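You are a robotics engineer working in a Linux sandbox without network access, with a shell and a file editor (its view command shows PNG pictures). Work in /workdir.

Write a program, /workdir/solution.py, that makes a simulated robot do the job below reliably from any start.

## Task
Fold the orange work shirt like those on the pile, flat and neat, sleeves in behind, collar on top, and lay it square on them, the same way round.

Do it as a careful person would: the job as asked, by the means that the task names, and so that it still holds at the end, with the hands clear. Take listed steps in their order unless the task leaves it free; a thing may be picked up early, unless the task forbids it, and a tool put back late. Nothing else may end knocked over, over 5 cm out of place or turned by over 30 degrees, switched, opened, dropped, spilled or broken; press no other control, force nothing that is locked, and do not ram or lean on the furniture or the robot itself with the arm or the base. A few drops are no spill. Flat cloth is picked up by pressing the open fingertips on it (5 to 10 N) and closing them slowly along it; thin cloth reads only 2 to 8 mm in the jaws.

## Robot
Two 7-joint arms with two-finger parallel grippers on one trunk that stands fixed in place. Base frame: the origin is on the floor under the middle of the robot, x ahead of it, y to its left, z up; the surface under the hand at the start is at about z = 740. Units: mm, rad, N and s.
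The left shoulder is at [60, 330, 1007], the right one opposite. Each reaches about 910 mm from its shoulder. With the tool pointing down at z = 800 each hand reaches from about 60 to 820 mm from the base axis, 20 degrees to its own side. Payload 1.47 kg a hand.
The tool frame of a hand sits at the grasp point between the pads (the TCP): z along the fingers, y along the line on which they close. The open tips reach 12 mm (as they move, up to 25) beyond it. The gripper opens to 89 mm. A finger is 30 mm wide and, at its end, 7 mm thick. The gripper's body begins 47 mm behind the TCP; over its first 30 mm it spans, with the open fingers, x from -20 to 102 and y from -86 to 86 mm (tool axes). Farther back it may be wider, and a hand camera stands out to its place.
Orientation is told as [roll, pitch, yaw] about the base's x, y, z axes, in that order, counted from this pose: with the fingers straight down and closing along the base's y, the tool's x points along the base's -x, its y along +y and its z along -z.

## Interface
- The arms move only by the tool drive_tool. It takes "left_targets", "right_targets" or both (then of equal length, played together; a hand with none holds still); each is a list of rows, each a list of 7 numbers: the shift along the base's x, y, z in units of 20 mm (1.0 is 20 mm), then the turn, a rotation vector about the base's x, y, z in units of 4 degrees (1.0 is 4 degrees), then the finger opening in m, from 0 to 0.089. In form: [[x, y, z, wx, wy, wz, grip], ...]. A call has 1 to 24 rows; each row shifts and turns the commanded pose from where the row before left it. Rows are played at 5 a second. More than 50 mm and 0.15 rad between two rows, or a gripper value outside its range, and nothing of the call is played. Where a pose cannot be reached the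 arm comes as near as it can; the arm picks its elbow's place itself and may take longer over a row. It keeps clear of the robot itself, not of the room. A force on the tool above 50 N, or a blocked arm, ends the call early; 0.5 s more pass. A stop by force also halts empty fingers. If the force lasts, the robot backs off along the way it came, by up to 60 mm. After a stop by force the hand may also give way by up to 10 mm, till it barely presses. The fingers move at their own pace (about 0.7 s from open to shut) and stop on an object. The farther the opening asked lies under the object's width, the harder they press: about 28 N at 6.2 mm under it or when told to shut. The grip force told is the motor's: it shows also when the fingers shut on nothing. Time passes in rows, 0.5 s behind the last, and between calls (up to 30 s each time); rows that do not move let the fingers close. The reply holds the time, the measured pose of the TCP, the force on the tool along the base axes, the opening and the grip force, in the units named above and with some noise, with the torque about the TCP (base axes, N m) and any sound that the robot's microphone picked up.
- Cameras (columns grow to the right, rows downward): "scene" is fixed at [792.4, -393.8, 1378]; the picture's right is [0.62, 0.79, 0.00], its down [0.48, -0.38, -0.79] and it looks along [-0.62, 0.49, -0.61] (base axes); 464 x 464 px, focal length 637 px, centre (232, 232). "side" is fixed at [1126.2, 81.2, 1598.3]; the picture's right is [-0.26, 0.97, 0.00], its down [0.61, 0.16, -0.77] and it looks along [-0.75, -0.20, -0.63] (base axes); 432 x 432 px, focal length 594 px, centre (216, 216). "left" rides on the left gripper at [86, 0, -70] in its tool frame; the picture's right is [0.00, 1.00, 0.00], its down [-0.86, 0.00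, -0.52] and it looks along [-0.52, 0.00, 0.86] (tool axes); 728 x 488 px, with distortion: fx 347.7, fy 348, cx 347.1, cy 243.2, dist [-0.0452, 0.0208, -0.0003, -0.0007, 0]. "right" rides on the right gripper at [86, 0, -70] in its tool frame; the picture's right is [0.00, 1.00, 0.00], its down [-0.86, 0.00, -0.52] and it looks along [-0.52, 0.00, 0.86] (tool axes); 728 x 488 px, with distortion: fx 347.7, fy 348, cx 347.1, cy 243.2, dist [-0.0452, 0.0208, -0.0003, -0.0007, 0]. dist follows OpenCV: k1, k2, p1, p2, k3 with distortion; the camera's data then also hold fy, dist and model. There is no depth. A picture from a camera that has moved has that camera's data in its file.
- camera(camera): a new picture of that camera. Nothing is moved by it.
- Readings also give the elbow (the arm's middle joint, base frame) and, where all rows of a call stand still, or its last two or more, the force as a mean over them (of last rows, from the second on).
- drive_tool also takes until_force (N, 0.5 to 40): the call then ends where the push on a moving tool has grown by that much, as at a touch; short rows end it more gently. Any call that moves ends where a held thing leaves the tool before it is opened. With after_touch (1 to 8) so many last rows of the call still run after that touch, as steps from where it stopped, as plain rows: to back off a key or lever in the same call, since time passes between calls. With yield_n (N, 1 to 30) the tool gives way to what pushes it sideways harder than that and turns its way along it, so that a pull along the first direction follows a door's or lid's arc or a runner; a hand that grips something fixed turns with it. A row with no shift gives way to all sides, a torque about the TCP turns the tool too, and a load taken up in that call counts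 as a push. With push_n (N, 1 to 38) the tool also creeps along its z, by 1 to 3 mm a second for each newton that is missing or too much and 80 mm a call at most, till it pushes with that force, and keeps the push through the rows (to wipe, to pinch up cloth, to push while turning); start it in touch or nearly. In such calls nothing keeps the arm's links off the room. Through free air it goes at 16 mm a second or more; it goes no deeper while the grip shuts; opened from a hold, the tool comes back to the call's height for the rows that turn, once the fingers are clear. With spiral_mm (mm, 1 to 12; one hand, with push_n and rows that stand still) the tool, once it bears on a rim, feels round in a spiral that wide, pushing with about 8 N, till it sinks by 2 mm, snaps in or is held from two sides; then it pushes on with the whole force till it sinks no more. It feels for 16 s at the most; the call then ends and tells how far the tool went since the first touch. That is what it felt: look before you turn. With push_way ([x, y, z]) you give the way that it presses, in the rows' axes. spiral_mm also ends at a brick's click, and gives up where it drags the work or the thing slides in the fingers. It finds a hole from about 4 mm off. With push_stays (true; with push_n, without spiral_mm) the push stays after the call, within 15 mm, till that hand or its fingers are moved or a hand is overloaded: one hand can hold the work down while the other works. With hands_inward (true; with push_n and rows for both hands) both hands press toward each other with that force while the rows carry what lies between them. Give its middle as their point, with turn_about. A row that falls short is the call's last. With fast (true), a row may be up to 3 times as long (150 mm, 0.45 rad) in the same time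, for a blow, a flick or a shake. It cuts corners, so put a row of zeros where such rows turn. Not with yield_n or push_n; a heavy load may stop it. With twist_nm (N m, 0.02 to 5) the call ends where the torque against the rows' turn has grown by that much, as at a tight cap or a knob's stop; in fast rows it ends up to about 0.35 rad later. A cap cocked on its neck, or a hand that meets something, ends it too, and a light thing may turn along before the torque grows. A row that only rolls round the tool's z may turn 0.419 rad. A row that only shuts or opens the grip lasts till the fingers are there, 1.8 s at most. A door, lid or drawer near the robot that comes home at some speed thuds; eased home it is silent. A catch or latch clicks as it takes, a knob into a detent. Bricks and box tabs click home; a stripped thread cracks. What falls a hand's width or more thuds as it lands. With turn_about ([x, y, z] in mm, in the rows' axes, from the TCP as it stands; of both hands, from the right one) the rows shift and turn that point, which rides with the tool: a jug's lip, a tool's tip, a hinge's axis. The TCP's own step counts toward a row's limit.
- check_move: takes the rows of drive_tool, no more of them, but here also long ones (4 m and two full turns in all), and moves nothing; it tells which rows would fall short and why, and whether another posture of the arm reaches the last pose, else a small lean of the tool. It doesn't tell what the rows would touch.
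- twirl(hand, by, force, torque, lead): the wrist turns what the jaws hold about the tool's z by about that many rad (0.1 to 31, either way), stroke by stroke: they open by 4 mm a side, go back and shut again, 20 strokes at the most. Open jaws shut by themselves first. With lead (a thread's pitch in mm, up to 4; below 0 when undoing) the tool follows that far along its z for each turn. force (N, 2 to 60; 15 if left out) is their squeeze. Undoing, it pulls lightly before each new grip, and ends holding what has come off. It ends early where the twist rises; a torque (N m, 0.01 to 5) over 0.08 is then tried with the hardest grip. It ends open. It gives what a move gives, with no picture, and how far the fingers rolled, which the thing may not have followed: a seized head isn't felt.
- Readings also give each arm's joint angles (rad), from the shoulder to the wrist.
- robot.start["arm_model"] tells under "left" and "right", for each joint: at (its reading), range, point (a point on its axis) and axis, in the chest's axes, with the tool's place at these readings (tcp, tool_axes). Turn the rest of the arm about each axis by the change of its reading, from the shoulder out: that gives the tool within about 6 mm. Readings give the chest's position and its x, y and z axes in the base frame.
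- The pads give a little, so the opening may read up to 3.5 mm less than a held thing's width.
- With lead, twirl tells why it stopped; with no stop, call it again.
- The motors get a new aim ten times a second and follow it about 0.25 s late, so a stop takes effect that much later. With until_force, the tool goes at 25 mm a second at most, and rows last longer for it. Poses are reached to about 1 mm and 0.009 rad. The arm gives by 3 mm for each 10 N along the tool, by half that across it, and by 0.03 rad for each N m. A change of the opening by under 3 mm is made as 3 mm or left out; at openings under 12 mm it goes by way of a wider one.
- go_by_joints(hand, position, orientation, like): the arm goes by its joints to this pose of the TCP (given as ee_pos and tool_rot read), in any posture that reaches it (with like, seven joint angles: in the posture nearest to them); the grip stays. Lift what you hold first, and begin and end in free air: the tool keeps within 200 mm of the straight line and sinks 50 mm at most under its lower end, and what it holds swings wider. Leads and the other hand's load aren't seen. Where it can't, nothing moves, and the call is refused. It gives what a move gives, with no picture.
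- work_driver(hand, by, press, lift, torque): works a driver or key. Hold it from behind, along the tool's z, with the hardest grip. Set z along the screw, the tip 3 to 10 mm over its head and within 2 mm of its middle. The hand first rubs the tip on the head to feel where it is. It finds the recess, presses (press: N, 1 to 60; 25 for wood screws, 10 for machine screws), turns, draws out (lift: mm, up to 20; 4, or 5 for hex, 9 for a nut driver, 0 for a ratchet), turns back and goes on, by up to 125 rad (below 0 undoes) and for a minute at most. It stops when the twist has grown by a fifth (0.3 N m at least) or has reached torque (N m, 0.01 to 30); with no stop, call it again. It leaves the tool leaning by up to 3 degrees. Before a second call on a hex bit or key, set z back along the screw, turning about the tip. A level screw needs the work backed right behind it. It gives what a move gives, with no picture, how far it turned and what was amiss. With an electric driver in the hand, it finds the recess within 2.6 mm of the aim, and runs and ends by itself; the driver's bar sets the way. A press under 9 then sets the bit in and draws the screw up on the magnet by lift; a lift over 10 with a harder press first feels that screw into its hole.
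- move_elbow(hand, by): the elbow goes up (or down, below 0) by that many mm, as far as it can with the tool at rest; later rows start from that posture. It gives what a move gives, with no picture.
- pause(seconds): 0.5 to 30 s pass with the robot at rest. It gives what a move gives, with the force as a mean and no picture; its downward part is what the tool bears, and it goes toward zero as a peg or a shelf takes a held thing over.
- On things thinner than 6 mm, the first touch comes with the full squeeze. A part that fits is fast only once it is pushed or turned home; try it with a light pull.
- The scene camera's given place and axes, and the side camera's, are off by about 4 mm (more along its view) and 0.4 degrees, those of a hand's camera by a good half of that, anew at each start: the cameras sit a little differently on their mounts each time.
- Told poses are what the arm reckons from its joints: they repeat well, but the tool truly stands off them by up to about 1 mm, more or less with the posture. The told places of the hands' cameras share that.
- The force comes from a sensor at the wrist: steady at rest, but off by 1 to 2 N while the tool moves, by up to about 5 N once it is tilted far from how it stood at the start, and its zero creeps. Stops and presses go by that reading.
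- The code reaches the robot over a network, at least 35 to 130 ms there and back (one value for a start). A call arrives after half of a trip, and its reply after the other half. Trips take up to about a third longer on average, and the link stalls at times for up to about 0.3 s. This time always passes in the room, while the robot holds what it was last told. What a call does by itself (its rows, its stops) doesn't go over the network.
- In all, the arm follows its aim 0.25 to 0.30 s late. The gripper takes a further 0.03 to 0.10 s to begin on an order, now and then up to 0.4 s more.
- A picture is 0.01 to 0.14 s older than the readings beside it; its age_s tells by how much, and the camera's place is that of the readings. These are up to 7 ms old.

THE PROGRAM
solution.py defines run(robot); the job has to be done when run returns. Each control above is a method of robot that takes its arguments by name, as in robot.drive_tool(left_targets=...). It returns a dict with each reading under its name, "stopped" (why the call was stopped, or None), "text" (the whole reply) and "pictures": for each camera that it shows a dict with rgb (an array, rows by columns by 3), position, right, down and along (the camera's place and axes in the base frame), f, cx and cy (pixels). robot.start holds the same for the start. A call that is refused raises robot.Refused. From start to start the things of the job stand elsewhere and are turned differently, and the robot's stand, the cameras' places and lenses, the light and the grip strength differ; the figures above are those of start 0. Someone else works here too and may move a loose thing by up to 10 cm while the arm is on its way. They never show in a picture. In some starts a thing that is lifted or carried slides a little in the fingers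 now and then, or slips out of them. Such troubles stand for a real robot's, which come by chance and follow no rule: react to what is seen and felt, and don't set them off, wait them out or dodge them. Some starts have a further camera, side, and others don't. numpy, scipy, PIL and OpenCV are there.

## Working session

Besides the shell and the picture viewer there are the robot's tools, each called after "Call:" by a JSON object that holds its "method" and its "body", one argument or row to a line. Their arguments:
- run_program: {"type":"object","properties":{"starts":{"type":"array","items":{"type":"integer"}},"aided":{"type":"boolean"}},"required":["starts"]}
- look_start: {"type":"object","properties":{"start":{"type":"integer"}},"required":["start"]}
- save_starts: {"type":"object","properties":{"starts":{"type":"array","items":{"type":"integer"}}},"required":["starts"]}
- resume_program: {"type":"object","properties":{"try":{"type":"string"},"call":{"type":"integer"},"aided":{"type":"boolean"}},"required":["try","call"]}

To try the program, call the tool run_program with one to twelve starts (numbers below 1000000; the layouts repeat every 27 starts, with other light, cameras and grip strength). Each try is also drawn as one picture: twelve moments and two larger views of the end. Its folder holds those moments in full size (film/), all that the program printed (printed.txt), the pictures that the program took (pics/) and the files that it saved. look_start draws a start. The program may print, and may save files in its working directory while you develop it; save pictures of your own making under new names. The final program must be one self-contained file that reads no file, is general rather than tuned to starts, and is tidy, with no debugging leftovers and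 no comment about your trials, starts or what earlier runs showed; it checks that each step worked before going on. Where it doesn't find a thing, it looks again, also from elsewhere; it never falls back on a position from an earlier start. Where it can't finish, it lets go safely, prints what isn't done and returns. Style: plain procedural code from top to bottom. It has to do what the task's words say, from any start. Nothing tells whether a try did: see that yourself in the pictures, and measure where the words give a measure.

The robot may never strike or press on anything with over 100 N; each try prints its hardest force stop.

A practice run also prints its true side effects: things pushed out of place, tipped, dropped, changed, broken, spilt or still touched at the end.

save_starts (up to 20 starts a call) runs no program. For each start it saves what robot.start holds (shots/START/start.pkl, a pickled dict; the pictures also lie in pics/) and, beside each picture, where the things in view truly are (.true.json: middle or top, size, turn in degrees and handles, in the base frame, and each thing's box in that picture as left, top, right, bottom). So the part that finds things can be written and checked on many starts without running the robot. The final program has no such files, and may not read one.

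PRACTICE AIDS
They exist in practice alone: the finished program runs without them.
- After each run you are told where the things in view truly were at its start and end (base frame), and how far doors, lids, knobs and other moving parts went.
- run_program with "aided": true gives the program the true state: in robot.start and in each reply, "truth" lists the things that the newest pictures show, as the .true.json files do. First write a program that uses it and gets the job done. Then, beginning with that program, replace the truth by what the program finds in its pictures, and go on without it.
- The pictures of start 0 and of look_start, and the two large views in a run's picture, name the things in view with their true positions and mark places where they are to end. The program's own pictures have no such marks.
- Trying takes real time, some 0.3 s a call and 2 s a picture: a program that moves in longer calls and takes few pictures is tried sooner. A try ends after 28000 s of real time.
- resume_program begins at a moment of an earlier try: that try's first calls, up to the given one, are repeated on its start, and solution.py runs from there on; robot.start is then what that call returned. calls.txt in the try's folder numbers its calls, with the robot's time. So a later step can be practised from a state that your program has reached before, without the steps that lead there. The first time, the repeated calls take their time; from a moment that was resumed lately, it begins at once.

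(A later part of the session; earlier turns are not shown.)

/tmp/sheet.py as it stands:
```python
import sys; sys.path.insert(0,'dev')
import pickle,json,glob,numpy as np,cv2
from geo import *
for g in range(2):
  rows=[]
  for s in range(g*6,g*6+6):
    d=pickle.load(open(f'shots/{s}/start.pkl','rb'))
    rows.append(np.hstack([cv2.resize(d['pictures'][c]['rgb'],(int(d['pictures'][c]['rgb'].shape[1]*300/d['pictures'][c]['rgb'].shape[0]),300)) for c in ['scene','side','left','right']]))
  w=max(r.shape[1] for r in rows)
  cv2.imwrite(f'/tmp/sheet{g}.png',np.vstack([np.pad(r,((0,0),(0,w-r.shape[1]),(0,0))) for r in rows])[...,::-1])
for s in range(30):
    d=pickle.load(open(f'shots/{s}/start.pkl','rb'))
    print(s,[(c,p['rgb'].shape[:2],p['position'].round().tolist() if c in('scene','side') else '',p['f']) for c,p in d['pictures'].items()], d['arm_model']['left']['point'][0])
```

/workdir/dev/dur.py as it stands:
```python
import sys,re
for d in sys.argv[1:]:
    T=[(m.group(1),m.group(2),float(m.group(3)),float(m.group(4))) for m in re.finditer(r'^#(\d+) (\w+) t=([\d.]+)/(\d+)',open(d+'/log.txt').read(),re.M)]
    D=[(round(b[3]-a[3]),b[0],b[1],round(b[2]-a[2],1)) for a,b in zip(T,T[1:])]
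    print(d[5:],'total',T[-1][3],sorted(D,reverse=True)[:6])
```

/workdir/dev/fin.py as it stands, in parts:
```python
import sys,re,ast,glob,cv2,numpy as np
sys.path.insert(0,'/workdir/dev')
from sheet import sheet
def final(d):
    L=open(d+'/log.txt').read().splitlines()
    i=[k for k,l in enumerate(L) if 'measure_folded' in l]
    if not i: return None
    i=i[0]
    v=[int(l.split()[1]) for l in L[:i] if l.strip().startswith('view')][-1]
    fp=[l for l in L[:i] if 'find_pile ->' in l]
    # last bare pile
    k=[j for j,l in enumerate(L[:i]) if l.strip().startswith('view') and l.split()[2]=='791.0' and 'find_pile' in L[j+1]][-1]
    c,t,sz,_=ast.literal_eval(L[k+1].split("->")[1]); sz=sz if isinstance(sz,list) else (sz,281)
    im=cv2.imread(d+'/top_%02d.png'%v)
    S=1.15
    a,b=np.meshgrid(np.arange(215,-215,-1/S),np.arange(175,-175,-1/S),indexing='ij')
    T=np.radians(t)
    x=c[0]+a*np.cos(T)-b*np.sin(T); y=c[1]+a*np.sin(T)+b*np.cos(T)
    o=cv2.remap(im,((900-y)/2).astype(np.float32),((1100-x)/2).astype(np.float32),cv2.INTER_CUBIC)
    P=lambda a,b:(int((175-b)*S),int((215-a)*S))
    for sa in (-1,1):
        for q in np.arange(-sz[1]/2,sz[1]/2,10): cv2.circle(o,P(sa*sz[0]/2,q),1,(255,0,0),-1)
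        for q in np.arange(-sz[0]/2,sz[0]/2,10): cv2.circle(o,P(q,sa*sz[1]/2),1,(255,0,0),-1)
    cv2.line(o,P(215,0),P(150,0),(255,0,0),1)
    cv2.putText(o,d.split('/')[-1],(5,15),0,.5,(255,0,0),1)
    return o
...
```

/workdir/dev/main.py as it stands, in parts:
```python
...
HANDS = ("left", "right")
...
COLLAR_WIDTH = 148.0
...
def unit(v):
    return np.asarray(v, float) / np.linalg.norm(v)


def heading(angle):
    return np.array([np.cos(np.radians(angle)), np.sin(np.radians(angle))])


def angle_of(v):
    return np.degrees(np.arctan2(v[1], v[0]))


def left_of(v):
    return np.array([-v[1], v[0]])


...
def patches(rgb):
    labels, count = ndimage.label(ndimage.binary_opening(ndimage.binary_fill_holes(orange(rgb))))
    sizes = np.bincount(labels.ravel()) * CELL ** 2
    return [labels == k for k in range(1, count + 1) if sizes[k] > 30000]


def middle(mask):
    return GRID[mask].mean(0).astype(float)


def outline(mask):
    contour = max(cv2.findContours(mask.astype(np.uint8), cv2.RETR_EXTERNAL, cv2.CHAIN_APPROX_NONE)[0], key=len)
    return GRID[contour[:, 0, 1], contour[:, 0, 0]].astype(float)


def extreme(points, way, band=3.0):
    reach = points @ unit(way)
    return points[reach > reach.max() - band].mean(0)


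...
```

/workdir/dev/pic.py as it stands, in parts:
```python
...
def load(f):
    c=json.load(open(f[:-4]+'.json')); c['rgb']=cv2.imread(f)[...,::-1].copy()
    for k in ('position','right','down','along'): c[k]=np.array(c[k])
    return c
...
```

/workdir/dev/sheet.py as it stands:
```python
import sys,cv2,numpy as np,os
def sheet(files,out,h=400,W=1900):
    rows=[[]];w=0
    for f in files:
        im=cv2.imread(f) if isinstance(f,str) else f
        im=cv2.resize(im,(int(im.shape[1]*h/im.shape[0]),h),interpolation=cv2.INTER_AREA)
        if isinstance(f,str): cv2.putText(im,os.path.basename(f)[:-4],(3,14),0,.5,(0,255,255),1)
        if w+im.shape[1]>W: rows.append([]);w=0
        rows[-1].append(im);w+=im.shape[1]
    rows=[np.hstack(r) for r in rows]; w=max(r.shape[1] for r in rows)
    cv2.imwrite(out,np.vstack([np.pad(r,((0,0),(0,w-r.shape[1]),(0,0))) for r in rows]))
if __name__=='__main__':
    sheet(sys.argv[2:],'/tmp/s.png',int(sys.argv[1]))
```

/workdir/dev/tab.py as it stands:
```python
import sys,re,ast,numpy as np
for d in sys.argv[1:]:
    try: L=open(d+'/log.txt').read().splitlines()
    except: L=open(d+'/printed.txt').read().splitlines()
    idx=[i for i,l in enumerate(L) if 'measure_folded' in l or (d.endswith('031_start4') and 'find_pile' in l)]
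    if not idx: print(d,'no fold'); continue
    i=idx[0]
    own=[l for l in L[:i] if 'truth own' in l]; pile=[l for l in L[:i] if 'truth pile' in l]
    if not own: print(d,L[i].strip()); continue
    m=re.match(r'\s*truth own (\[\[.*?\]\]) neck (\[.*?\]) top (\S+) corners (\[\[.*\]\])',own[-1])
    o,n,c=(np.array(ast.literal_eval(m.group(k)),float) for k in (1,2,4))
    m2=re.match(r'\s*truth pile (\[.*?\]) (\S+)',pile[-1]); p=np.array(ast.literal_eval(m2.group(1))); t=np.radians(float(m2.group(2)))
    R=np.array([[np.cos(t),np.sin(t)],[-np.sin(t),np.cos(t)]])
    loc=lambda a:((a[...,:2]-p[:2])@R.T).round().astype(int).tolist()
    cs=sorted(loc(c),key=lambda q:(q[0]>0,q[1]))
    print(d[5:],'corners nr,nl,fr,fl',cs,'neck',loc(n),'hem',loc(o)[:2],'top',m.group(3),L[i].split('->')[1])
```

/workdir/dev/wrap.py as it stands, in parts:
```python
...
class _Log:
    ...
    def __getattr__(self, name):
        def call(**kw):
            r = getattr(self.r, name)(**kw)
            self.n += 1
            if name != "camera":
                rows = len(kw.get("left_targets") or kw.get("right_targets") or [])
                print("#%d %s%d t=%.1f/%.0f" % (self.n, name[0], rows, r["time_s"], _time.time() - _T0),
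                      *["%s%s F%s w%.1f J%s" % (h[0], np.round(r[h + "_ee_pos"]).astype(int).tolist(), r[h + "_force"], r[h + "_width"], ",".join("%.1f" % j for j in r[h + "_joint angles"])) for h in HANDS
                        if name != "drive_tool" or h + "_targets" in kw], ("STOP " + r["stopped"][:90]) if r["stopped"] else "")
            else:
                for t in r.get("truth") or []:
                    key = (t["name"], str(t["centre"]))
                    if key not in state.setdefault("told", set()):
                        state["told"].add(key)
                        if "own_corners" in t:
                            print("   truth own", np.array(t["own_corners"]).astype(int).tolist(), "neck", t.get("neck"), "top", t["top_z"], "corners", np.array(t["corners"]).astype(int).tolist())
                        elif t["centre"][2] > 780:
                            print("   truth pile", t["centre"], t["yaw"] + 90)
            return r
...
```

View /tmp/s.png

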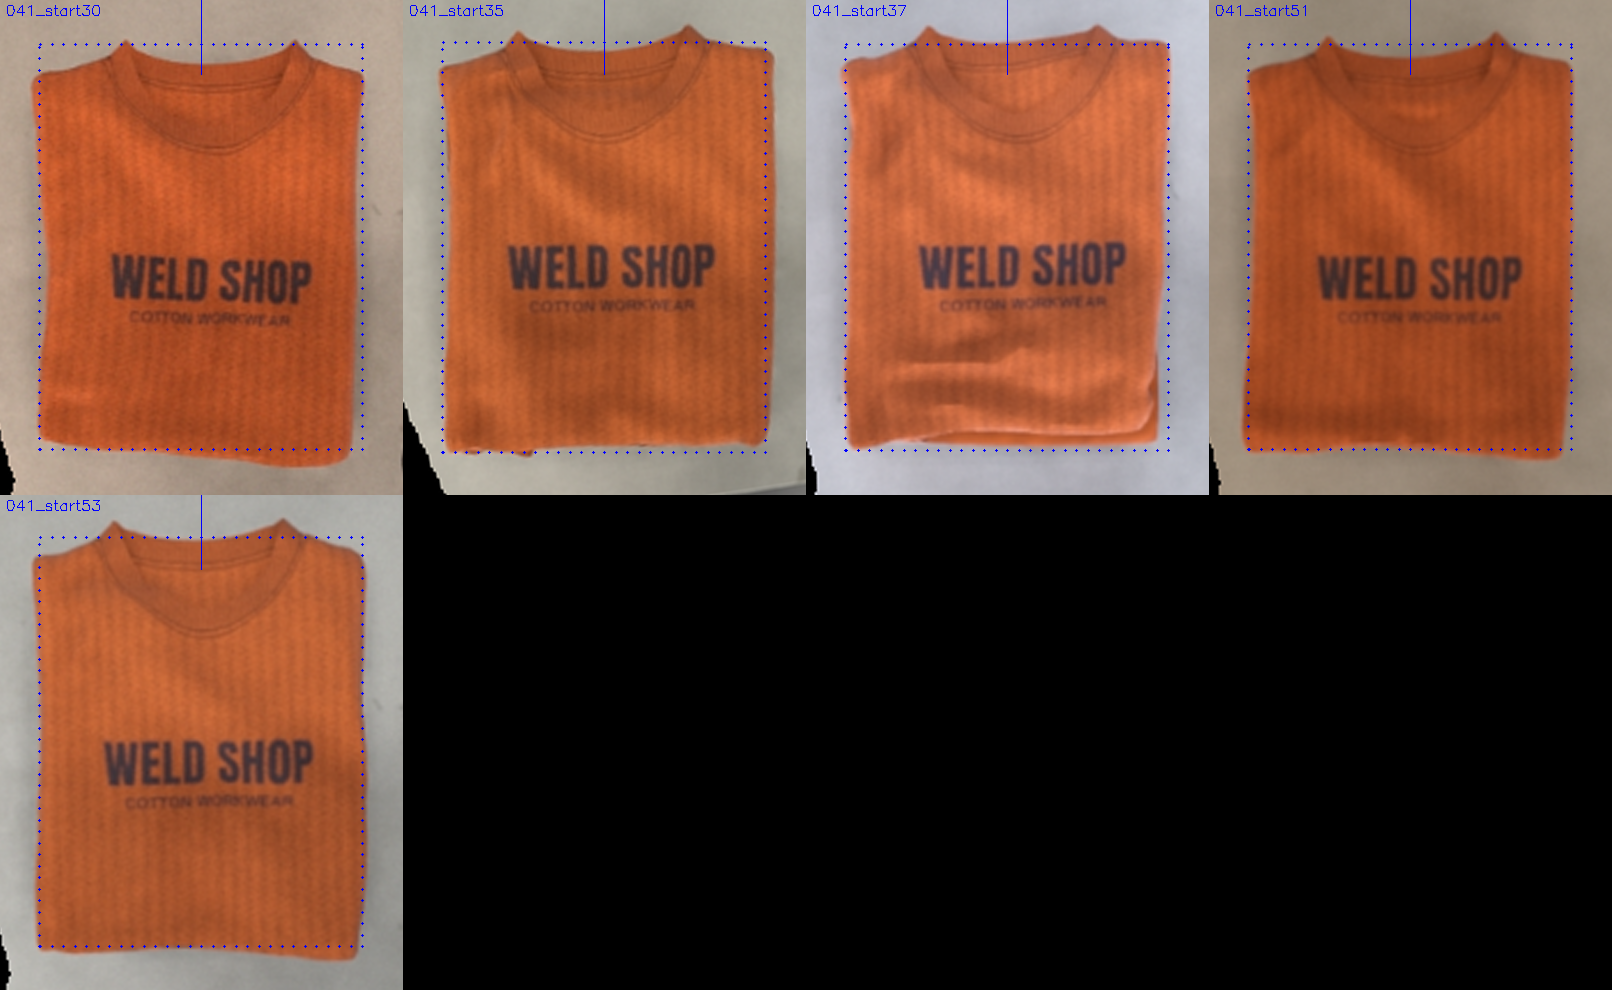

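Call:
{"method": "run_program", "body": {
  "starts": [39,66,50,38,27,29,34,37],
  "aided": true
}}

```text
start 39: the program ran to its end; ended at 166 s after 89 calls; force stops 0; side effects: none; picture: runs/042_start39/film.png
truly, at the start (base frame, mm): orange work shirt middle [579.0, 85.0, 759.0], its own corners (two of the hem, then the upper outer ends) [[560.0, 335.0, 742.0], [448.0, -98.0, 745.0], [620.0, -110.0, 741.0], [646.0, 274.0, 741.0]], the middle of its top edge [677.0, 38.0, 742.0], 37% lying open; folded orange work shirt middle [601.0, -459.0, 789.0], turned -89.0 degrees; folded orange work shirt middle [611.0, -450.0, 769.0], turned -88.0 degrees
truly, at the end (base frame, mm): orange work shirt middle [583.0, -465.0, 810.0], its own corners (two of the hem, then the upper outer ends) [[715.0, -441.0, 800.0], [716.0, -505.0, 802.0], [650.0, -397.0, 800.0], [624.0, -522.0, 811.0]], the middle of its top edge [768.0, -455.0, 800.0], 28% lying open; folded orange work shirt middle [599.0, -462.0, 789.0], turned -90.0 degrees
   measure_half -> [{'left': [723, 311], 'right': [680, 69]}, 363.5, None]
   measure_half -> [{'left': [723, 312], 'right': [680, 70]}, 363.9, None]
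   pile_shift -> [0, 0]
   measure_folded -> [[6, 0, 10, 0], 3.0, 150.0]

start 66: the program ran to its end; ended at 150 s after 86 calls; force stops 0; side effects: none; picture: runs/042_start66/film.png
truly, at the start (base frame, mm): orange work shirt middle [579.0, 85.0, 759.0], its own corners (two of the hem, then the upper outer ends) [[560.0, 335.0, 742.0], [448.0, -98.0, 745.0], [620.0, -110.0, 741.0], [646.0, 274.0, 741.0]], the middle of its top edge [677.0, 38.0, 742.0], 37% lying open; folded orange work shirt middle [601.0, -459.0, 789.0], turned -89.0 degrees; folded orange work shirt middle [611.0, -450.0, 769.0], turned -88.0 degrees
truly, at the end (base frame, mm): orange work shirt middle [585.0, -457.0, 810.0], its own corners (two of the hem, then the upper outer ends) [[726.0, -439.0, 800.0], [708.0, -497.0, 802.0], [637.0, -395.0, 800.0], [633.0, -483.0, 818.0]], the middle of its top edge [766.0, -455.0, 800.0], 28% lying open; folded orange work shirt middle [596.0, -457.0, 789.0], turned -90.0 degrees
   measure_half -> [{'left': [725, 311], 'right': [682, 57]}, 351.4, None]
   measure_half -> [{'left': [727, 311], 'right': [682, 57]}, 351.6, None]
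   pile_shift -> [0, 0]
   measure_folded -> [[6, -3, 8, 1], -5.2, 147.0]

start 50: the program ran to its end; ended at 184 s after 106 calls; force stops 0; side effects: none; picture: runs/042_start50/film.png
truly, at the start (base frame, mm): orange work shirt middle [508.0, -93.0, 759.0], its own corners (two of the hem, then the upper outer ends) [[370.0, 116.0, 742.0], [483.0, -316.0, 745.0], [639.0, -243.0, 741.0], [475.0, 105.0, 741.0]], the middle of its top edge [617.0, -85.0, 742.0], 37% lying open
truly, at the end (base frame, mm): orange work shirt middle [622.0, -604.0, 810.0], its own corners (two of the hem, then the upper outer ends) [[771.0, -587.0, 800.0], [736.0, -632.0, 803.0], [696.0, -536.0, 800.0], [678.0, -668.0, 808.0]], the middle of its top edge [806.0, -637.0, 800.0], 28% lying open; folded orange work shirt middle [644.0, -606.0, 789.0], turned -97.0 degrees
   measure_half -> [{'left': [688, 331], 'right': [671, 86]}, 363.7, None]
   measure_half -> [{'left': [688, 331], 'right': [672, 87]}, 365.1, None]
   pile_shift -> [0, 0]
   measure_folded -> [[24, 0, 9, 4], -10.1, 144.9]

start 38: the program ran to its end; ended at 165 s after 88 calls; force stops 0; side effects: none; picture: runs/042_start38/film.png
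truly, at the start (base frame, mm): orange work shirt middle [518.0, 26.0, 759.0], its own corners (two of the hem, then the upper outer ends) [[509.0, 275.0, 742.0], [381.0, -153.0, 745.0], [553.0, -170.0, 741.0], [593.0, 212.0, 741.0]], the middle of its top edge [616.0, -25.0, 742.0], 37% lying open; folded orange work shirt middle [510.0, -561.0, 789.0], turned -74.0 degrees; folded orange work shirt middle [516.0, -558.0, 769.0], turned -73.0 degrees
truly, at the end (base frame, mm): orange work shirt middle [500.0, -565.0, 810.0], its own corners (two of the hem, then the upper outer ends) [[623.0, -503.0, 801.0], [634.0, -548.0, 802.0], [540.0, -470.0, 800.0], [562.0, -589.0, 810.0]], the middle of its top edge [675.0, -517.0, 800.0], 28% lying open
   measure_half -> [{'left': [702, 321], 'right': [674, 70]}, 356.8, None]
   measure_half -> [{'left': [702, 321], 'right': [674, 70]}, 356.9, None]
   pile_shift -> [0, 0]
   measure_folded -> [[9, 0, 4, 1], -9.5, 144.0]

start 27: the program ran to its end; ended at 167 s after 92 calls; force stops 0; side effects: none; picture: runs/042_start27/film.png
truly, at the start (base frame, mm): orange work shirt middle [408.0, -37.0, 759.0], its own corners (two of the hem, then the upper outer ends) [[287.0, 182.0, 742.0], [366.0, -258.0, 745.0], [527.0, -197.0, 741.0], [391.0, 163.0, 741.0]], the middle of its top edge [518.0, -38.0, 742.0], 37% lying open; folded orange work shirt middle [506.0, -603.0, 789.0], turned -84.0 degrees; folded orange work shirt middle [515.0, -589.0, 769.0], turned -83.0 degrees; folded orange work shirt middle [511.0, -597.0, 749.0], turned -85.0 degrees
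truly, at the end (base frame, mm): orange work shirt middle [496.0, -608.0, 810.0], its own corners (two of the hem, then the upper outer ends) [[625.0, -569.0, 811.0], [622.0, -631.0, 804.0], [546.0, -530.0, 800.0], [555.0, -651.0, 808.0]], the middle of its top edge [679.0, -592.0, 800.0], 28% lying open; folded orange work shirt middle [508.0, -605.0, 789.0], turned -83.0 degrees
   measure_half -> [{'left': [682, 329], 'right': [667, 80]}, 359.7, None]
   measure_half -> [{'left': [681, 329], 'right': [666, 79]}, 359.7, None]
   pile_shift -> [0, 0]
   measure_folded -> [[0, 3, 12, 0], -9.0, 147.0]

start 29: the program ran to its end; ended at 166 s after 91 calls; force stops 0; side effects: none; picture: runs/042_start29/film.png
truly, at the start (base frame, mm): orange work shirt middle [397.0, -33.0, 759.0], its own corners (two of the hem, then the upper outer ends) [[317.0, 204.0, 742.0], [316.0, -243.0, 745.0], [485.0, -211.0, 741.0], [415.0, 167.0, 741.0]], the middle of its top edge [504.0, -53.0, 742.0], 37% lying open; folded orange work shirt middle [469.0, -537.0, 789.0], turned -93.0 degrees; folded orange work shirt middle [482.0, -532.0, 769.0], turned -92.0 degrees; folded orange work shirt middle [475.0, -542.0, 749.0], turned -94.0 degrees
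truly, at the end (base frame, mm): orange work shirt middle [456.0, -541.0, 810.0], its own corners (two of the hem, then the upper outer ends) [[587.0, -522.0, 801.0], [581.0, -591.0, 803.0], [528.0, -479.0, 800.0], [501.0, -595.0, 808.0]], the middle of its top edge [635.0, -543.0, 801.0], 28% lying open; folded orange work shirt middle [471.0, -540.0, 789.0], turned -92.0 degrees
   measure_half -> [{'left': [680, 329], 'right': [661, 83]}, 362.7, None]
   measure_half -> [{'left': [680, 329], 'right': [661, 84]}, 363.7, None]
   pile_shift -> [0, 0]
   measure_folded -> [[7, 3, 12, 2], -1.9, 137.9]

start 34: the program ran to its end; ended at 159 s after 89 calls; force stops 0; side effects: none; picture: runs/042_start34/film.png
truly, at the start (base frame, mm): orange work shirt middle [491.0, -19.0, 759.0], its own corners (two of the hem, then the upper outer ends) [[394.0, 212.0, 742.0], [425.0, -234.0, 745.0], [592.0, -190.0, 741.0], [495.0, 181.0, 741.0]], the middle of its top edge [600.0, -32.0, 742.0], 37% lying open; folded orange work shirt middle [459.0, -523.0, 789.0], turned -94.0 degrees; folded orange work shirt middle [472.0, -521.0, 769.0], turned -93.0 degrees; folded orange work shirt middle [465.0, -530.0, 749.0], turned -95.0 degrees
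truly, at the end (base frame, mm): orange work shirt middle [443.0, -528.0, 809.0], its own corners (two of the hem, then the upper outer ends) [[573.0, -519.0, 800.0], [586.0, -583.0, 800.0], [514.0, -470.0, 800.0], [485.0, -585.0, 808.0]], the middle of its top edge [627.0, -534.0, 800.0], 29% lying open; folded orange work shirt middle [454.0, -528.0, 789.0], turned -94.0 degrees
   measure_half -> [{'left': [694, 326], 'right': [671, 77]}, 359.5, None]
   measure_half -> [{'left': [695, 326], 'right': [671, 77]}, 359.5, None]
   pile_shift -> [0, 0]
   measure_folded -> [[2, 3, 14, 3], 2.8, 148.9]

start 37: the program ran to its end; ended at 170 s after 88 calls; force stops 0; side effects: none; picture: runs/042_start37/film.png
truly, at the start (base frame, mm): orange work shirt middle [463.0, 65.0, 759.0], its own corners (two of the hem, then the upper outer ends) [[358.0, 292.0, 742.0], [404.0, -153.0, 745.0], [569.0, -104.0, 741.0], [460.0, 265.0, 741.0]], the middle of its top edge [572.0, 55.0, 742.0], 37% lying open
truly, at the end (base frame, mm): orange work shirt middle [606.0, -431.0, 809.0], its own corners (two of the hem, then the upper outer ends) [[714.0, -437.0, 804.0], [751.0, -492.0, 803.0], [685.0, -370.0, 800.0], [641.0, -480.0, 810.0]], the middle of its top edge [787.0, -430.0, 795.0], 29% lying open; folded orange work shirt middle [599.0, -432.0, 789.0], turned -91.0 degrees
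   measure_half -> [{'left': [689, 335], 'right': [670, 81]}, 355.2, None]
   measure_half -> [{'left': [689, 335], 'right': [670, 81]}, 355.1, None]
   pile_shift -> [0, 0]
   measure_folded -> [[-5, 3, 16, 4], -1.5, 139.9]
```

```bash
cd /workdir; python3 dev/dur.py runs/042_*; python3 dev/tab.py runs/042_*; python3 dev/fin.py runs/042_*; sed -n 14,30p runs/042_start39/log.txt | cut -c1-220
```

```text
042_start27 total 1096.0 [(90, '69', 'd12', 3.9), (58, '70', 'd8', 2.3), (57, '68', 'd12', 3.7), (52, '64', 'd12', 3.5), (49, '19', 'd12', 3.3), (44, '26', 'd11', 3.7)]
042_start29 total 1169.0 [(93, '68', 'd12', 3.6), (79, '17', 'd2', 5.9), (72, '69', 'd12', 3.0), (64, '63', 'd12', 3.3), (50, '19', 'd12', 3.2), (46, '60', 'd6', 3.3)]
042_start34 total 1193.0 [(106, '17', 'd2', 5.8), (92, '67', 'd12', 4.1), (72, '63', 'd12', 3.3), (70, '64', 'd9', 2.6), (62, '60', 'd6', 3.8), (61, '68', 'd12', 4.0)]
042_start37 total 1167.0 [(94, '67', 'd12', 4.3), (79, '17', 'd2', 5.9), (61, '68', 'd12', 3.9), (55, '62', 'd12', 3.2), (51, '59', 'd6', 3.4), (47, '19', 'd12', 3.9)]
042_start38 total 1204.0 [(123, '60', 'd2', 5.9), (90, '17', 'd2', 5.8), (74, '66', 'd12', 3.4), (66, '63', 'd9', 2.8), (54, '62', 'd12', 3.2), (53, '59', 'd6', 4.0)]
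042_start39 total 1191.0 [(136, '59', 'd2', 5.8), (91, '17', 'd2', 5.9), (77, '66', 'd12', 3.9), (58, '62', 'd10', 2.6), (55, '67', 'd12', 3.8), (49, '61', 'd12', 3.1)]
042_start50 total 1156.0 [(75, '84', 'd12', 3.2), (74, '85', 'd12', 3.7), (55, '80', 'd12', 3.3), (52, '77', 'd6', 3.8), (50, '81', 'd12', 3.0), (49, '19', 'd12', 3.1)]
042_start66 total 1042.0 [(66, '67', 'd8', 2.2), (64, '65', 'd12', 3.6), (55, '68', 'd4', 2.5), (54, '66', 'd12', 3.0), (48, '60', 'd12', 3.2), (45, '61', 'd10', 2.6)]
042_start27 corners nr,nl,fr,fl [[-170, -130], [-176, 132], [166, -141], [152, 138]] neck [171, -6] hem [[120, 23], [110, -38]] top 840.0  [[0, 3, 12, 0], -9.0, 147.0]
042_start29 corners nr,nl,fr,fl [[-181, -130], [-182, 135], [159, -144], [150, 141]] neck [163, 2] hem [[115, 21], [110, -48]] top 837.0  [[7, 3, 12, 2], -1.9, 137.9]
042_start34 corners nr,nl,fr,fl [[-169, -128], [-180, 133], [164, -143], [147, 145]] neck [173, 5] hem [[119, 16], [137, -46]] top 840.0  [[2, 3, 14, 3], 2.8, 148.9]
042_start37 corners nr,nl,fr,fl [[-143, -132], [-163, 137], [187, -142], [160, 147]] neck [187, 7] hem [[114, -2], [152, -58]] top 833.0  [[-5, 3, 16, 4], -1.5, 139.9]
042_start38 corners nr,nl,fr,fl [[-184, -122], [-186, 129], [162, -140], [147, 135]] neck [163, -8] hem [[117, 20], [114, -26]] top 840.0  [[9, 0, 4, 1], -9.5, 144.0]
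042_start39 corners nr,nl,fr,fl [[-173, -132], [-176, 133], [165, -128], [151, 136]] neck [168, 5] hem [[116, 20], [116, -44]] top 837.0  [[6, 0, 10, 0], 3.0, 150.0]
042_start50 corners nr,nl,fr,fl [[-194, -113], [-178, 136], [157, -140], [142, 143]] neck [164, -9] hem [[125, 35], [95, -14]] top 846.0  [[24, 0, 9, 4], -10.1, 144.9]
042_start66 corners nr,nl,fr,fl [[-178, -126], [-170, 128], [165, -131], [155, 141]] neck [170, 4] hem [[130, 20], [111, -39]] top 839.0  [[6, -3, 8, 1], -5.2, 147.0]
   view 4 750.0
   mismatch -> 0.0
#14 d4 t=18.1/28 l[733, 223, 783] F[0.2, -0.1, 0.6] w45.1 J0.2,1.0,0.0,1.1,-0.0,1.0,0.2 r[737, -111, 784] F[0.2, -0.1, 0.4] w44.7 J0.3,1.1,0.0,0.9,-0.0,1.1,0.3 
#15 d2 t=19.1/38 l[734, 223, 778] F[0.2, 0.0, 0.2] w45.1 J0.2,1.0,0.0,1.1,-0.0,1.0,0.2 r[737, -111, 778] F[0.0, 0.1, 0.0] w44.7 J0.3,1.1,0.0,0.9,-0.0,1.1,0.3 
#16 d4 t=22.1/71 l[734, 224, 769] F[0.1, 0.7, 6.6] w15.5 J0.2,1.0,0.0,1.1,-0.0,1.0,0.2 r[740, -111, 768] F[-0.3, 0.0, 7.3] w16.0 J0.3,1.1,0.0,0.9,-0.0,1.1,0.3 
#17 d2 t=28.0/162 l[735, 223, 769] F[0.2, 0.3, 6.4] w4.4 J0.2,1.0,0.0,1.1,-0.0,1.0,0.2 r[739, -111, 768] F[0.2, 0.0, 7.0] w7.1 J0.3,1.1,0.0,0.9,-0.0,1.1,0.3 
#18 d3 t=29.2/183 l[713, 223, 842] F[0.2, -0.1, -0.1] w4.4 J0.2,0.8,0.0,1.3,-0.0,1.1,0.2 r[717, -111, 841] F[0.1, 0.2, 0.1] w3.6 J0.3,0.9,0.0,1.1,-0.0,1.1,0.3 
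#19 d12 t=32.5/226 l[659, 146, 1236] F[-0.3, 0.2, 0.3] w4.4 J0.2,0.3,0.2,1.1,-0.1,1.3,-0.4 r[428, -112, 1238] F[0.1, 0.1, -0.6] w3.6 J0.5,-0.1,0.0,1.3,0.0,1.8,1.3 
#20 d11 t=35.4/261 l[710, -87, 1378] F[0.0, 0.3, -0.1] w4.4 J0.4,0.5,0.3,0.9,-0.3,0.4,-0.9 r[351, -67, 1394] F[0.3, -0.3, -1.2] w3.1 J0.5,-0.1,0.2,0.9,0.0,1.9,2.4 
#21 d2 t=36.5/273 l[716, -88, 1378] F[-0.8, 0.1, 0.0] w4.4 J0.4,0.6,0.3,0.8,-0.3,0.5,-1.0 r[345, -66, 1395] F[0.9, -0.4, -1.1] w3.1 J0.5,-0.1,0.2,0.9,0.0,1.9,2.4 
#22 d2 t=37.5/283 l[719, -88, 1378] F[-1.0, 0.3, 0.0] w4.4 J0.4,0.6,0.3,0.8,-0.3,0.5,-1.0 r[342, -67, 1394] F[1.5, -0.2, -1.3] w3.1 J0.5,-0.1,0.2,1.0,0.0,1.9,2.4 
#23 d2 t=38.5/294 l[722, -88, 1378] F[-1.6, 0.3, 0.1] w4.4 J0.4,0.6,0.3,0.8,-0.3,0.5,-1.0 r[338, -66, 1394] F[1.8, -0.5, -1.3] w3.1 J0.5,-0.1,0.2,1.0,0.0,1.9,2.4 
#24 d12 t=41.9/333 l[760, 213, 1193] F[-0.8, -0.1, -0.3] w4.4 J-0.0,0.5,0.3,1.0,-0.2,1.1,-1.4 r[378, 232, 1168] F[0.9, 0.2, -1.7] w3.1 J0.6,0.1,0.4,1.7,0.5,0.7,2.3 
#25 d12 t=44.9/369 l[772, 258, 972] F[-0.6, 0.3, 0.1] w4.0 J-0.1,0.8,0.3,0.9,-0.1,1.2,-1.6 r[384, 282, 956] F[0.2, 0.3, -0.7] w3.1 J1.0,0.5,0.1,1.6,0.4,0.6,2.5 
#26 d10 t=48.2/406 l[765, 164, 875] F[0.3, -0.2, 0.1] w4.0 J-0.4,1.3,0.9,0.9,0.1,1.1,-1.7 r[368, 197, 881] F[0.7, -0.1, -0.3] w3.1 J1.3,0.9,-0.2,0.9,-0.2,1.6,2.7 
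#27 d2 t=49.6/422 l[777, 162, 873] F[-1.8, 0.1, 0.3] w4.4 J-0.4,1.4,1.2,0.8,-0.2,1.2,-1.6 r[356, 199, 881] F[2.4, -0.2, 0.4] w3.1 J1.3,0.9,-0.2,0.9,-0.2,1.6,2.7 
#28 d2 t=51.1/438 l[784, 162, 874] F[-3.8, 0.4, 0.3] w4.8 J-0.3,1.5,1.3,0.6,-0.4,1.3,-1.5 r[349, 199, 881] F[4.5, -0.7, -0.3] w3.6 J1.3,0.9,-0.2,1.0,-0.2,1.6,2.7 
```

View /tmp/s.png

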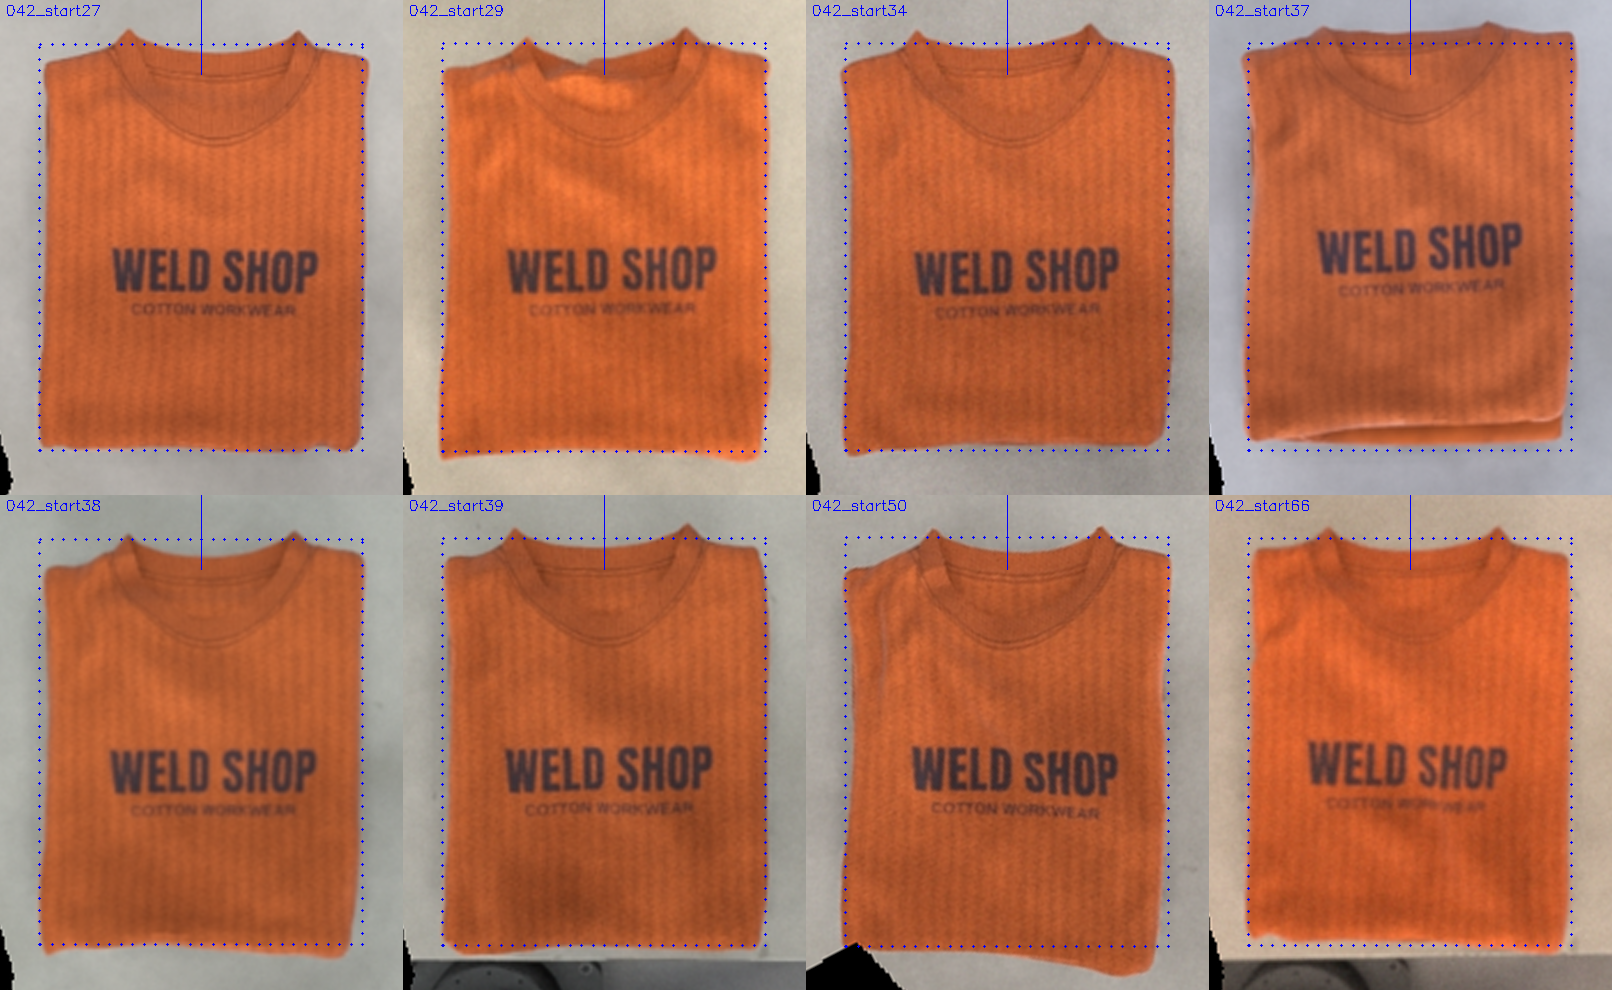

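```bash
cd /workdir && cat > dev/reg.py <<'E'
import sys,re,ast,glob,cv2,numpy as np
sys.path.insert(0,'/workdir/dev')
import main as M
from main import *
def geo(mask):
    edge = outline(mask)
    corner = extreme(edge, heading(60))
    crease = edge[(edge[:, 0] < corner[0] - 30) & (edge[:, 0] > corner[0] - 380) & (edge[:, 1] > corner[1] - 70)]
    inward = -unit([1, np.polyfit(crease[:, 0], crease[:, 1], 1)[0]])
    up = left_of(inward)
    corner = corner + (crease.mean(0) - corner) @ up * up
    local = (edge - corner) @ np.array([up, inward]).T
    sides = [local[np.abs(local[:, 1] - centre) < 62] for centre in (168, 168 + COLLAR_WIDTH)]
    far, near = (extreme(side, [1, tilt], 2) for side, tilt in zip(sides, (-0.1, 0.1)))
    return dict(cre=angle_of(-inward),line=far[1]-68,L=far[0],dL=near[0]-far[0],cw=near[1]-far[1]),corner,np.array([up,inward])
R=[]
for d in sys.argv[1:]:
    L=open(d+'/log.txt').read().splitlines()
    idx=[i for i,l in enumerate(L) if 'measure_folded' in l]
    if not idx: continue
    i=idx[0]
    k=[j for j,l in enumerate(L[:i]) if 'measure_half' in l][-1]
    v=int([l for l in L[:k] if l.strip().startswith('view')][-1].split()[1])
    rgb=cv2.imread(d+'/top_%02d.png'%v)[...,::-1]
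    mask=max([m for m in patches(rgb) if middle(m)[1]>0],key=np.sum)
    g,corner,ax=geo(mask)
    sp=ast.literal_eval(L[k].split('->')[1].strip())[0]
    A,B=((np.array(sp[h])-corner)@ax.T for h in HANDS)
    g.update(Ai=A[1],Bu=B[0])
    fp=ast.literal_eval([l for l in L[:k] if 'find_pile ->' in l][-1].split('->')[1].strip())
    g.update(px=fp[0][0],py=fp[0][1],pt=fp[1])
    mf=ast.literal_eval(L[i].split('->')[1].strip())
    g.update(bn=mf[0][0],br=mf[0][1],bf=mf[0][2],bl=mf[0][3],coff=mf[1])
    # outline of the fold in the pile's frame
    v=int([l for l in L[:i] if l.strip().startswith('view')][-1].split()[1])
    own=[l for l in L[:i] if 'truth own' in l]; pile=[l for l in L[:i] if 'truth pile' in l]
    if own:
        m=re.match(r'\s*truth own (\[\[.*?\]\]) neck (\[.*?\]) top (\S+) corners (\[\[.*\]\])',own[-1])
        o,n,c=(np.array(ast.literal_eval(m.group(q)),float) for q in (1,2,4))
        m2=re.match(r'\s*truth pile (\[.*?\]) (\S+)',pile[-1]); p=np.array(ast.literal_eval(m2.group(1))); t=np.radians(float(m2.group(2)))
        Rm=np.array([[np.cos(t),np.sin(t)],[-np.sin(t),np.cos(t)]])
        loc=lambda a:((a[...,:2]-p[:2])@Rm.T)
        cs=sorted(loc(c).tolist(),key=lambda q:(q[0]>0,q[1]))
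        g.update(nr=cs[0][0],nl=cs[1][0],fr=cs[2][0],fl=cs[3][0],neck=loc(n)[0],necky=loc(n)[1],top=float(m.group(3)),ex=p[0]-fp[0][0],et=np.degrees(t)-fp[1])
    g['name']=d[5:]
    R.append(g)
keys=[k for k in max(R,key=len) if k!='name']
print('%-14s'%'',*['%5s'%k for k in keys])
for g in sorted(R,key=lambda g:g['line']): print('%-14s'%g['name'],*['%5.*f'%(1 if k in('cre','et') else 0,g[k]) if k in g else '     ' for k in keys])
import pickle; pickle.dump(R,open('/tmp/R.pkl','wb'))
E
python3 dev/reg.py runs/030_* runs/032_* runs/035_* runs/040_* runs/041_* runs/042_*
```

```text
                 cre  line     L    dL    cw    Ai    Bu    px    py    pt    bn    br    bf    bl  coff    nr    nl    fr    fl  neck necky   top    ex    et
040_start12     -5.0    61   347     9   144    95   287   555  -230    -1    36     0    -6    -6    -0  -204  -175   140   134   145    -6   853     4  -1.2
041_start30     -2.9    88   352     5   146    95   282   513  -224    -1    14     1     2     6   -11  -184  -171   150   140   161    -5   839     1  -0.2
035_start1080   -2.9    91   358     4   147    95   277   505  -227    -2     9    -3     8     3   -15                                                      
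035_start1085   -1.7    93   350    -3   146    95   284   507  -223    -2    20    -2     6     4    -7                                                      
032_start4      -1.1    95   354     1   145    95   279   486  -234     0     0     6    10    -2    -2  -170  -165   161   151   169    -8   835     2  -1.0
032_start20     -2.5    98   354     0   145    95   280   573  -232   -10     8    -1     3     2    -4  -176  -179   153   143   161     1   842     4  -0.6
040_start1103   -0.8    99   362    -2   146    95   272   621  -243   -30    22     0     7     8     2  -193  -190   150   132   162     5   840     8  -0.5
040_start1085   -1.2   100   353    -1   147    95   280   505  -223    -2     5    -3    12     6    -2  -182  -183   157   147   169     6   836     6  -0.4
030_start9      -0.5   101   363   -10   151    95   283   508  -229    -2     9     0    20     5     6  -171  -176   169   159   178    11   841     4  -0.4
035_start1090   -1.7   101   362    -2   146    95   272   560  -227    -1    12    -2    14     2     2                                                      
040_start20     -1.2   101   353    -1   149    95   281   558  -230   -10    13     1     5     2    -2  -185  -168   155   142   162     1   838     3  -0.3
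042_start66     -8.4   102   352     2   147    95   282   560  -226    -1     6    -3     8     1    -5  -178  -170   165   155   170     4   839     1  -1.2
030_start15     -1.0   102   367    -4   147    95   279   501  -229    -1     9     1    12     7    -0  -177  -184   168   148   172     5   834     5  -1.2
041_start51     -1.0   103   355    -3   147    95   280   527  -225    -1     8     1    10     6    -5  -179  -181   159   142   166     4   832     3  -1.2
030_start11     -0.8   104   364    -6   148    94   285   499  -235     0     6     2    12     4     8  -159  -186   173   151   174    13   838     2  -2.0
042_start50     -1.7   104   365    -1   149    95   269   655  -207   -27    24     0     9     4   -10  -194  -178   157   142   164    -9   846     1   0.3
032_start17     -1.2   104   354    -7   146    94   281   490  -227    -1     6     0    10     1    -5  -177  -174   166   155   170    -2   835     1  -1.2
030_start13     -1.9   106   355    -1   148    94   289   548  -227    -2     1    -3    16     1     5  -163  -168   164   147   174     9   845     4   0.6
030_start12     -1.3   106   352     1   146    95   294   566  -232     0     4     4    14     0     8  -178  -182   164   144   171     7   832     3  -1.0
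041_start53     -1.9   106   360     1   147    95   274   558  -227     0    10     0    14     4     1  -177  -183   166   149   175     8   837     3  -2.0
035_start1088   -1.5   107   357    -0   147    95   277   561  -228    -8    11    -2    12     4     1                                                      
042_start27     -0.5   108   360    -7   147    95   275   503  -228    -1     0     3    12     0    -9  -170  -176   166   152   171    -6   840    -3  -1.2
040_start23      0.4   108   355    -1   150    95   278   629  -247   -34     2    -1    11     7    -8  -174  -165   163   141   167    -4   839     0  -0.3
032_start16     -0.0   109   363    -6   147    95   272   499  -226    -1     2    -2    16     6     3  -157  -178   179   155   184    14   834     2  -1.2
035_start1104   -0.6   109   356    -6   146    95   278   528  -223    -1     6    -4    10     7    -8                                                      
040_start6      -0.2   109   363    -3   150    95   271   507  -231    -1     2     4    14    -2     5  -160  -181   177   142   172     5   835     4  -1.2
040_start1081    0.7   109   351    -4   146    95   283   539  -226    -2     0     1    14     2     2  -171  -178   162   148   172     5   836     4  -0.4
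035_start1082   -0.7   109   358    -0   148    95   276   504  -232    -1    -2     5    14    -1    -0                                                      
042_start38     -3.1   110   357    -0   146    95   278   507  -229    -1     9     0     4     1   -10  -184  -186   162   147   163    -8   840     4  -1.2
032_start22     -0.6   110   357    -4   148    95   276   553  -229   -10     5    -3    19    13    -0  -180  -176   168   151   178    11   831     2  -0.3
042_start39     -6.7   110   364    -3   145    95   270   557  -232     0     6     0    10     0     3  -173  -176   165   151   168     5   837    10  -1.0
030_start14      0.0   111   360    -7   152    95   285   500  -229    -6    -2    -3    17    11     4  -161  -170   178   151   182    13   833     2  -0.3
032_start19      1.0   111   355    -5   148    93   278   536  -230    -6    -6    -2    12     6    -8  -169  -170   171   152   174    -3   836    -2  -0.7
042_start29     -0.5   112   364    -4   147    95   270   502  -230    -1     7     3    12     2    -2  -181  -182   159   150   163     2   837     3  -0.2
032_start21     -0.2   113   362    -9   145    95   271   538  -230    -3     0    -1    18     5     2  -156  -181   174   155   180    11   843    -1  -0.8
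035_start1106   -1.1   113   359    -7   148    95   276   558  -224    -1     6    -1    12     6     3                                                      
041_start35     -5.1   113   364    -7   149    95   270   561  -232    -9     2     5    12     1     3  -167  -177   165   148   169     2   840     0  -0.2
040_start1086   -0.2   114   355    -5   147    95   279   509  -231    -1    14     6    14     1    -8  -161  -167   167   151   175    -6   849    -1  -1.2
042_start34     -1.0   114   360    -7   149    95   274   503  -232    -2     2     3    14     3     3  -169  -180   164   147   173     5   840     3  -0.4
035_start1081   -0.0   115   347    -2   147    95   287   539  -226    -2    18     1    10     3    -2                                                      
035_start1087    0.1   115   362    -4   150    95   272   506  -227    -2     8     5    14     5     2                                                      
041_start37      0.4   116   359    -9   150    95   274   561  -228    -1    -4    -2    14     2    -8  -151  -174   178   151   178    -1   835    -2  -1.2
032_start25      1.1   119   358    -9   148    95   277   493  -228     0    -2    -2    10     6    -3  -158  -175   175   155   180     2   837     1  -1.0
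035_start1083    0.3   119   365   -10   149    95   269   512  -229     0     6     0    12     4     2                                                      
030_start18      0.6   121   370    -4   147    95   276   539  -237   -10     5     5    14     0    14  -158  -184   186   162   186    15   833     3  -0.5
042_start37      1.6   122   355    -6   147    95   279   561  -227    -2    -5     3    16     4    -2  -143  -163   187   160   187     7   833    -1  -0.4
```

```bash
cd /workdir && cat > dev/reg2.py <<'E'
import pickle,numpy as np,sys
R=[g for g in pickle.load(open('/tmp/R.pkl','rb')) if g['name']!='040_start12']
for g in R: g['sk']=g['line']-g['Ai']
def fit(y,xs):
    G=[g for g in R if y in g and all(x in g for x in xs)]
    X=np.array([[g[x] for x in xs] for g in G]); mu=X.mean(0); Y=np.array([g[y] for g in G])
    A=np.c_[X-mu,np.ones(len(G))]; c=np.linalg.lstsq(A,Y,rcond=None)[0]; r=Y-A@c
    se=np.sqrt(np.diag(np.linalg.inv(A.T@A))*r.var()*len(G)/(len(G)-len(c)))
    print('%-5s mean %6.1f sd %4.1f -> %4.1f '%(y,Y.mean(),Y.std(),r.std()),*['%s %.2f(%.2f)'%(x,a,b) for x,a,b in zip(xs,c,se)])
    return mu
for xs in (['sk','L','pt'],['sk','dL','L','pt','px']):
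  for y in ('nr','nl','fr','fl','neck','necky','top','bn','br','bf','bl','coff'): mu=fit(y,xs)
  print(mu)
E
python3 dev/reg2.py
```

```text
nr    mean -171.0 sd 11.5 ->  7.8  sk 0.98(0.20) L 0.05(0.30) pt 0.45(0.17)
nl    mean -176.5 sd  6.7 ->  5.5  sk 0.24(0.14) L -0.82(0.21) pt -0.08(0.12)
fr    mean  166.3 sd  8.9 ->  5.2  sk 0.81(0.14) L 0.37(0.20) pt 0.28(0.11)
fl    mean  149.0 sd  6.2 ->  4.3  sk 0.39(0.11) L 0.16(0.17) pt 0.35(0.09)
neck  mean  172.0 sd  6.9 ->  4.8  sk 0.58(0.13) L 0.18(0.19) pt 0.21(0.10)
necky mean    3.4 sd  6.6 ->  5.9  sk 0.10(0.16) L 0.48(0.23) pt 0.17(0.13)
top   mean  837.6 sd  4.1 ->  3.9  sk -0.06(0.10) L 0.01(0.15) pt -0.11(0.09)
bn    mean    6.1 sd  6.7 ->  5.6  sk -0.41(0.12) L 0.09(0.19) pt -0.24(0.12)
br    mean    0.4 sd  2.8 ->  2.6  sk 0.06(0.06) L 0.10(0.09) pt 0.04(0.05)
bf    mean   11.8 sd  3.9 ->  3.2  sk 0.21(0.07) L 0.19(0.11) pt 0.09(0.07)
bl    mean    3.6 sd  3.1 ->  3.0  sk 0.01(0.06) L -0.01(0.10) pt -0.12(0.06)
coff  mean   -1.2 sd  5.8 ->  5.0  sk 0.16(0.11) L 0.46(0.17) pt 0.12(0.10)
[ 12.31560795 358.25372756  -4.25777778]
nr    mean -171.0 sd 11.5 ->  7.5  sk 0.77(0.26) dL -0.80(0.58) L -0.09(0.32) pt 0.40(0.29) px -0.00(0.06)
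nl    mean -176.5 sd  6.7 ->  5.5  sk 0.19(0.19) dL -0.23(0.42) L -0.86(0.23) pt -0.11(0.21) px -0.00(0.05)
fr    mean  166.3 sd  8.9 ->  5.2  sk 0.77(0.18) dL -0.18(0.40) L 0.33(0.22) pt 0.22(0.20) px -0.01(0.04)
fl    mean  149.0 sd  6.2 ->  4.2  sk 0.30(0.15) dL -0.38(0.32) L 0.08(0.18) pt 0.29(0.16) px -0.01(0.04)
neck  mean  172.0 sd  6.9 ->  4.7  sk 0.47(0.16) dL -0.43(0.36) L 0.09(0.20) pt 0.17(0.18) px -0.00(0.04)
necky mean    3.4 sd  6.6 ->  5.9  sk -0.00(0.20) dL -0.31(0.45) L 0.46(0.25) pt 0.29(0.23) px 0.03(0.05)
top   mean  837.6 sd  4.1 ->  3.9  sk -0.14(0.13) dL -0.26(0.30) L -0.01(0.16) pt -0.02(0.15) px 0.03(0.03)
bn    mean    6.1 sd  6.7 ->  5.5  sk -0.40(0.15) dL 0.11(0.35) L 0.15(0.20) pt -0.09(0.19) px 0.04(0.04)
br    mean    0.4 sd  2.8 ->  2.5  sk 0.15(0.07) dL 0.33(0.16) L 0.12(0.09) pt -0.05(0.08) px -0.03(0.02)
bf    mean   11.8 sd  3.9 ->  3.1  sk 0.12(0.09) dL -0.33(0.19) L 0.15(0.11) pt 0.12(0.11) px 0.01(0.02)
bl    mean    3.6 sd  3.1 ->  2.8  sk -0.07(0.08) dL -0.35(0.17) L -0.08(0.10) pt -0.20(0.09) px -0.01(0.02)
coff  mean   -1.2 sd  5.8 ->  5.0  sk 0.16(0.14) dL 0.04(0.31) L 0.49(0.18) pt 0.21(0.17) px 0.02(0.04)
[ 12.31560795  -3.50785103 358.25372756  -4.25777778 534.33333333]
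```

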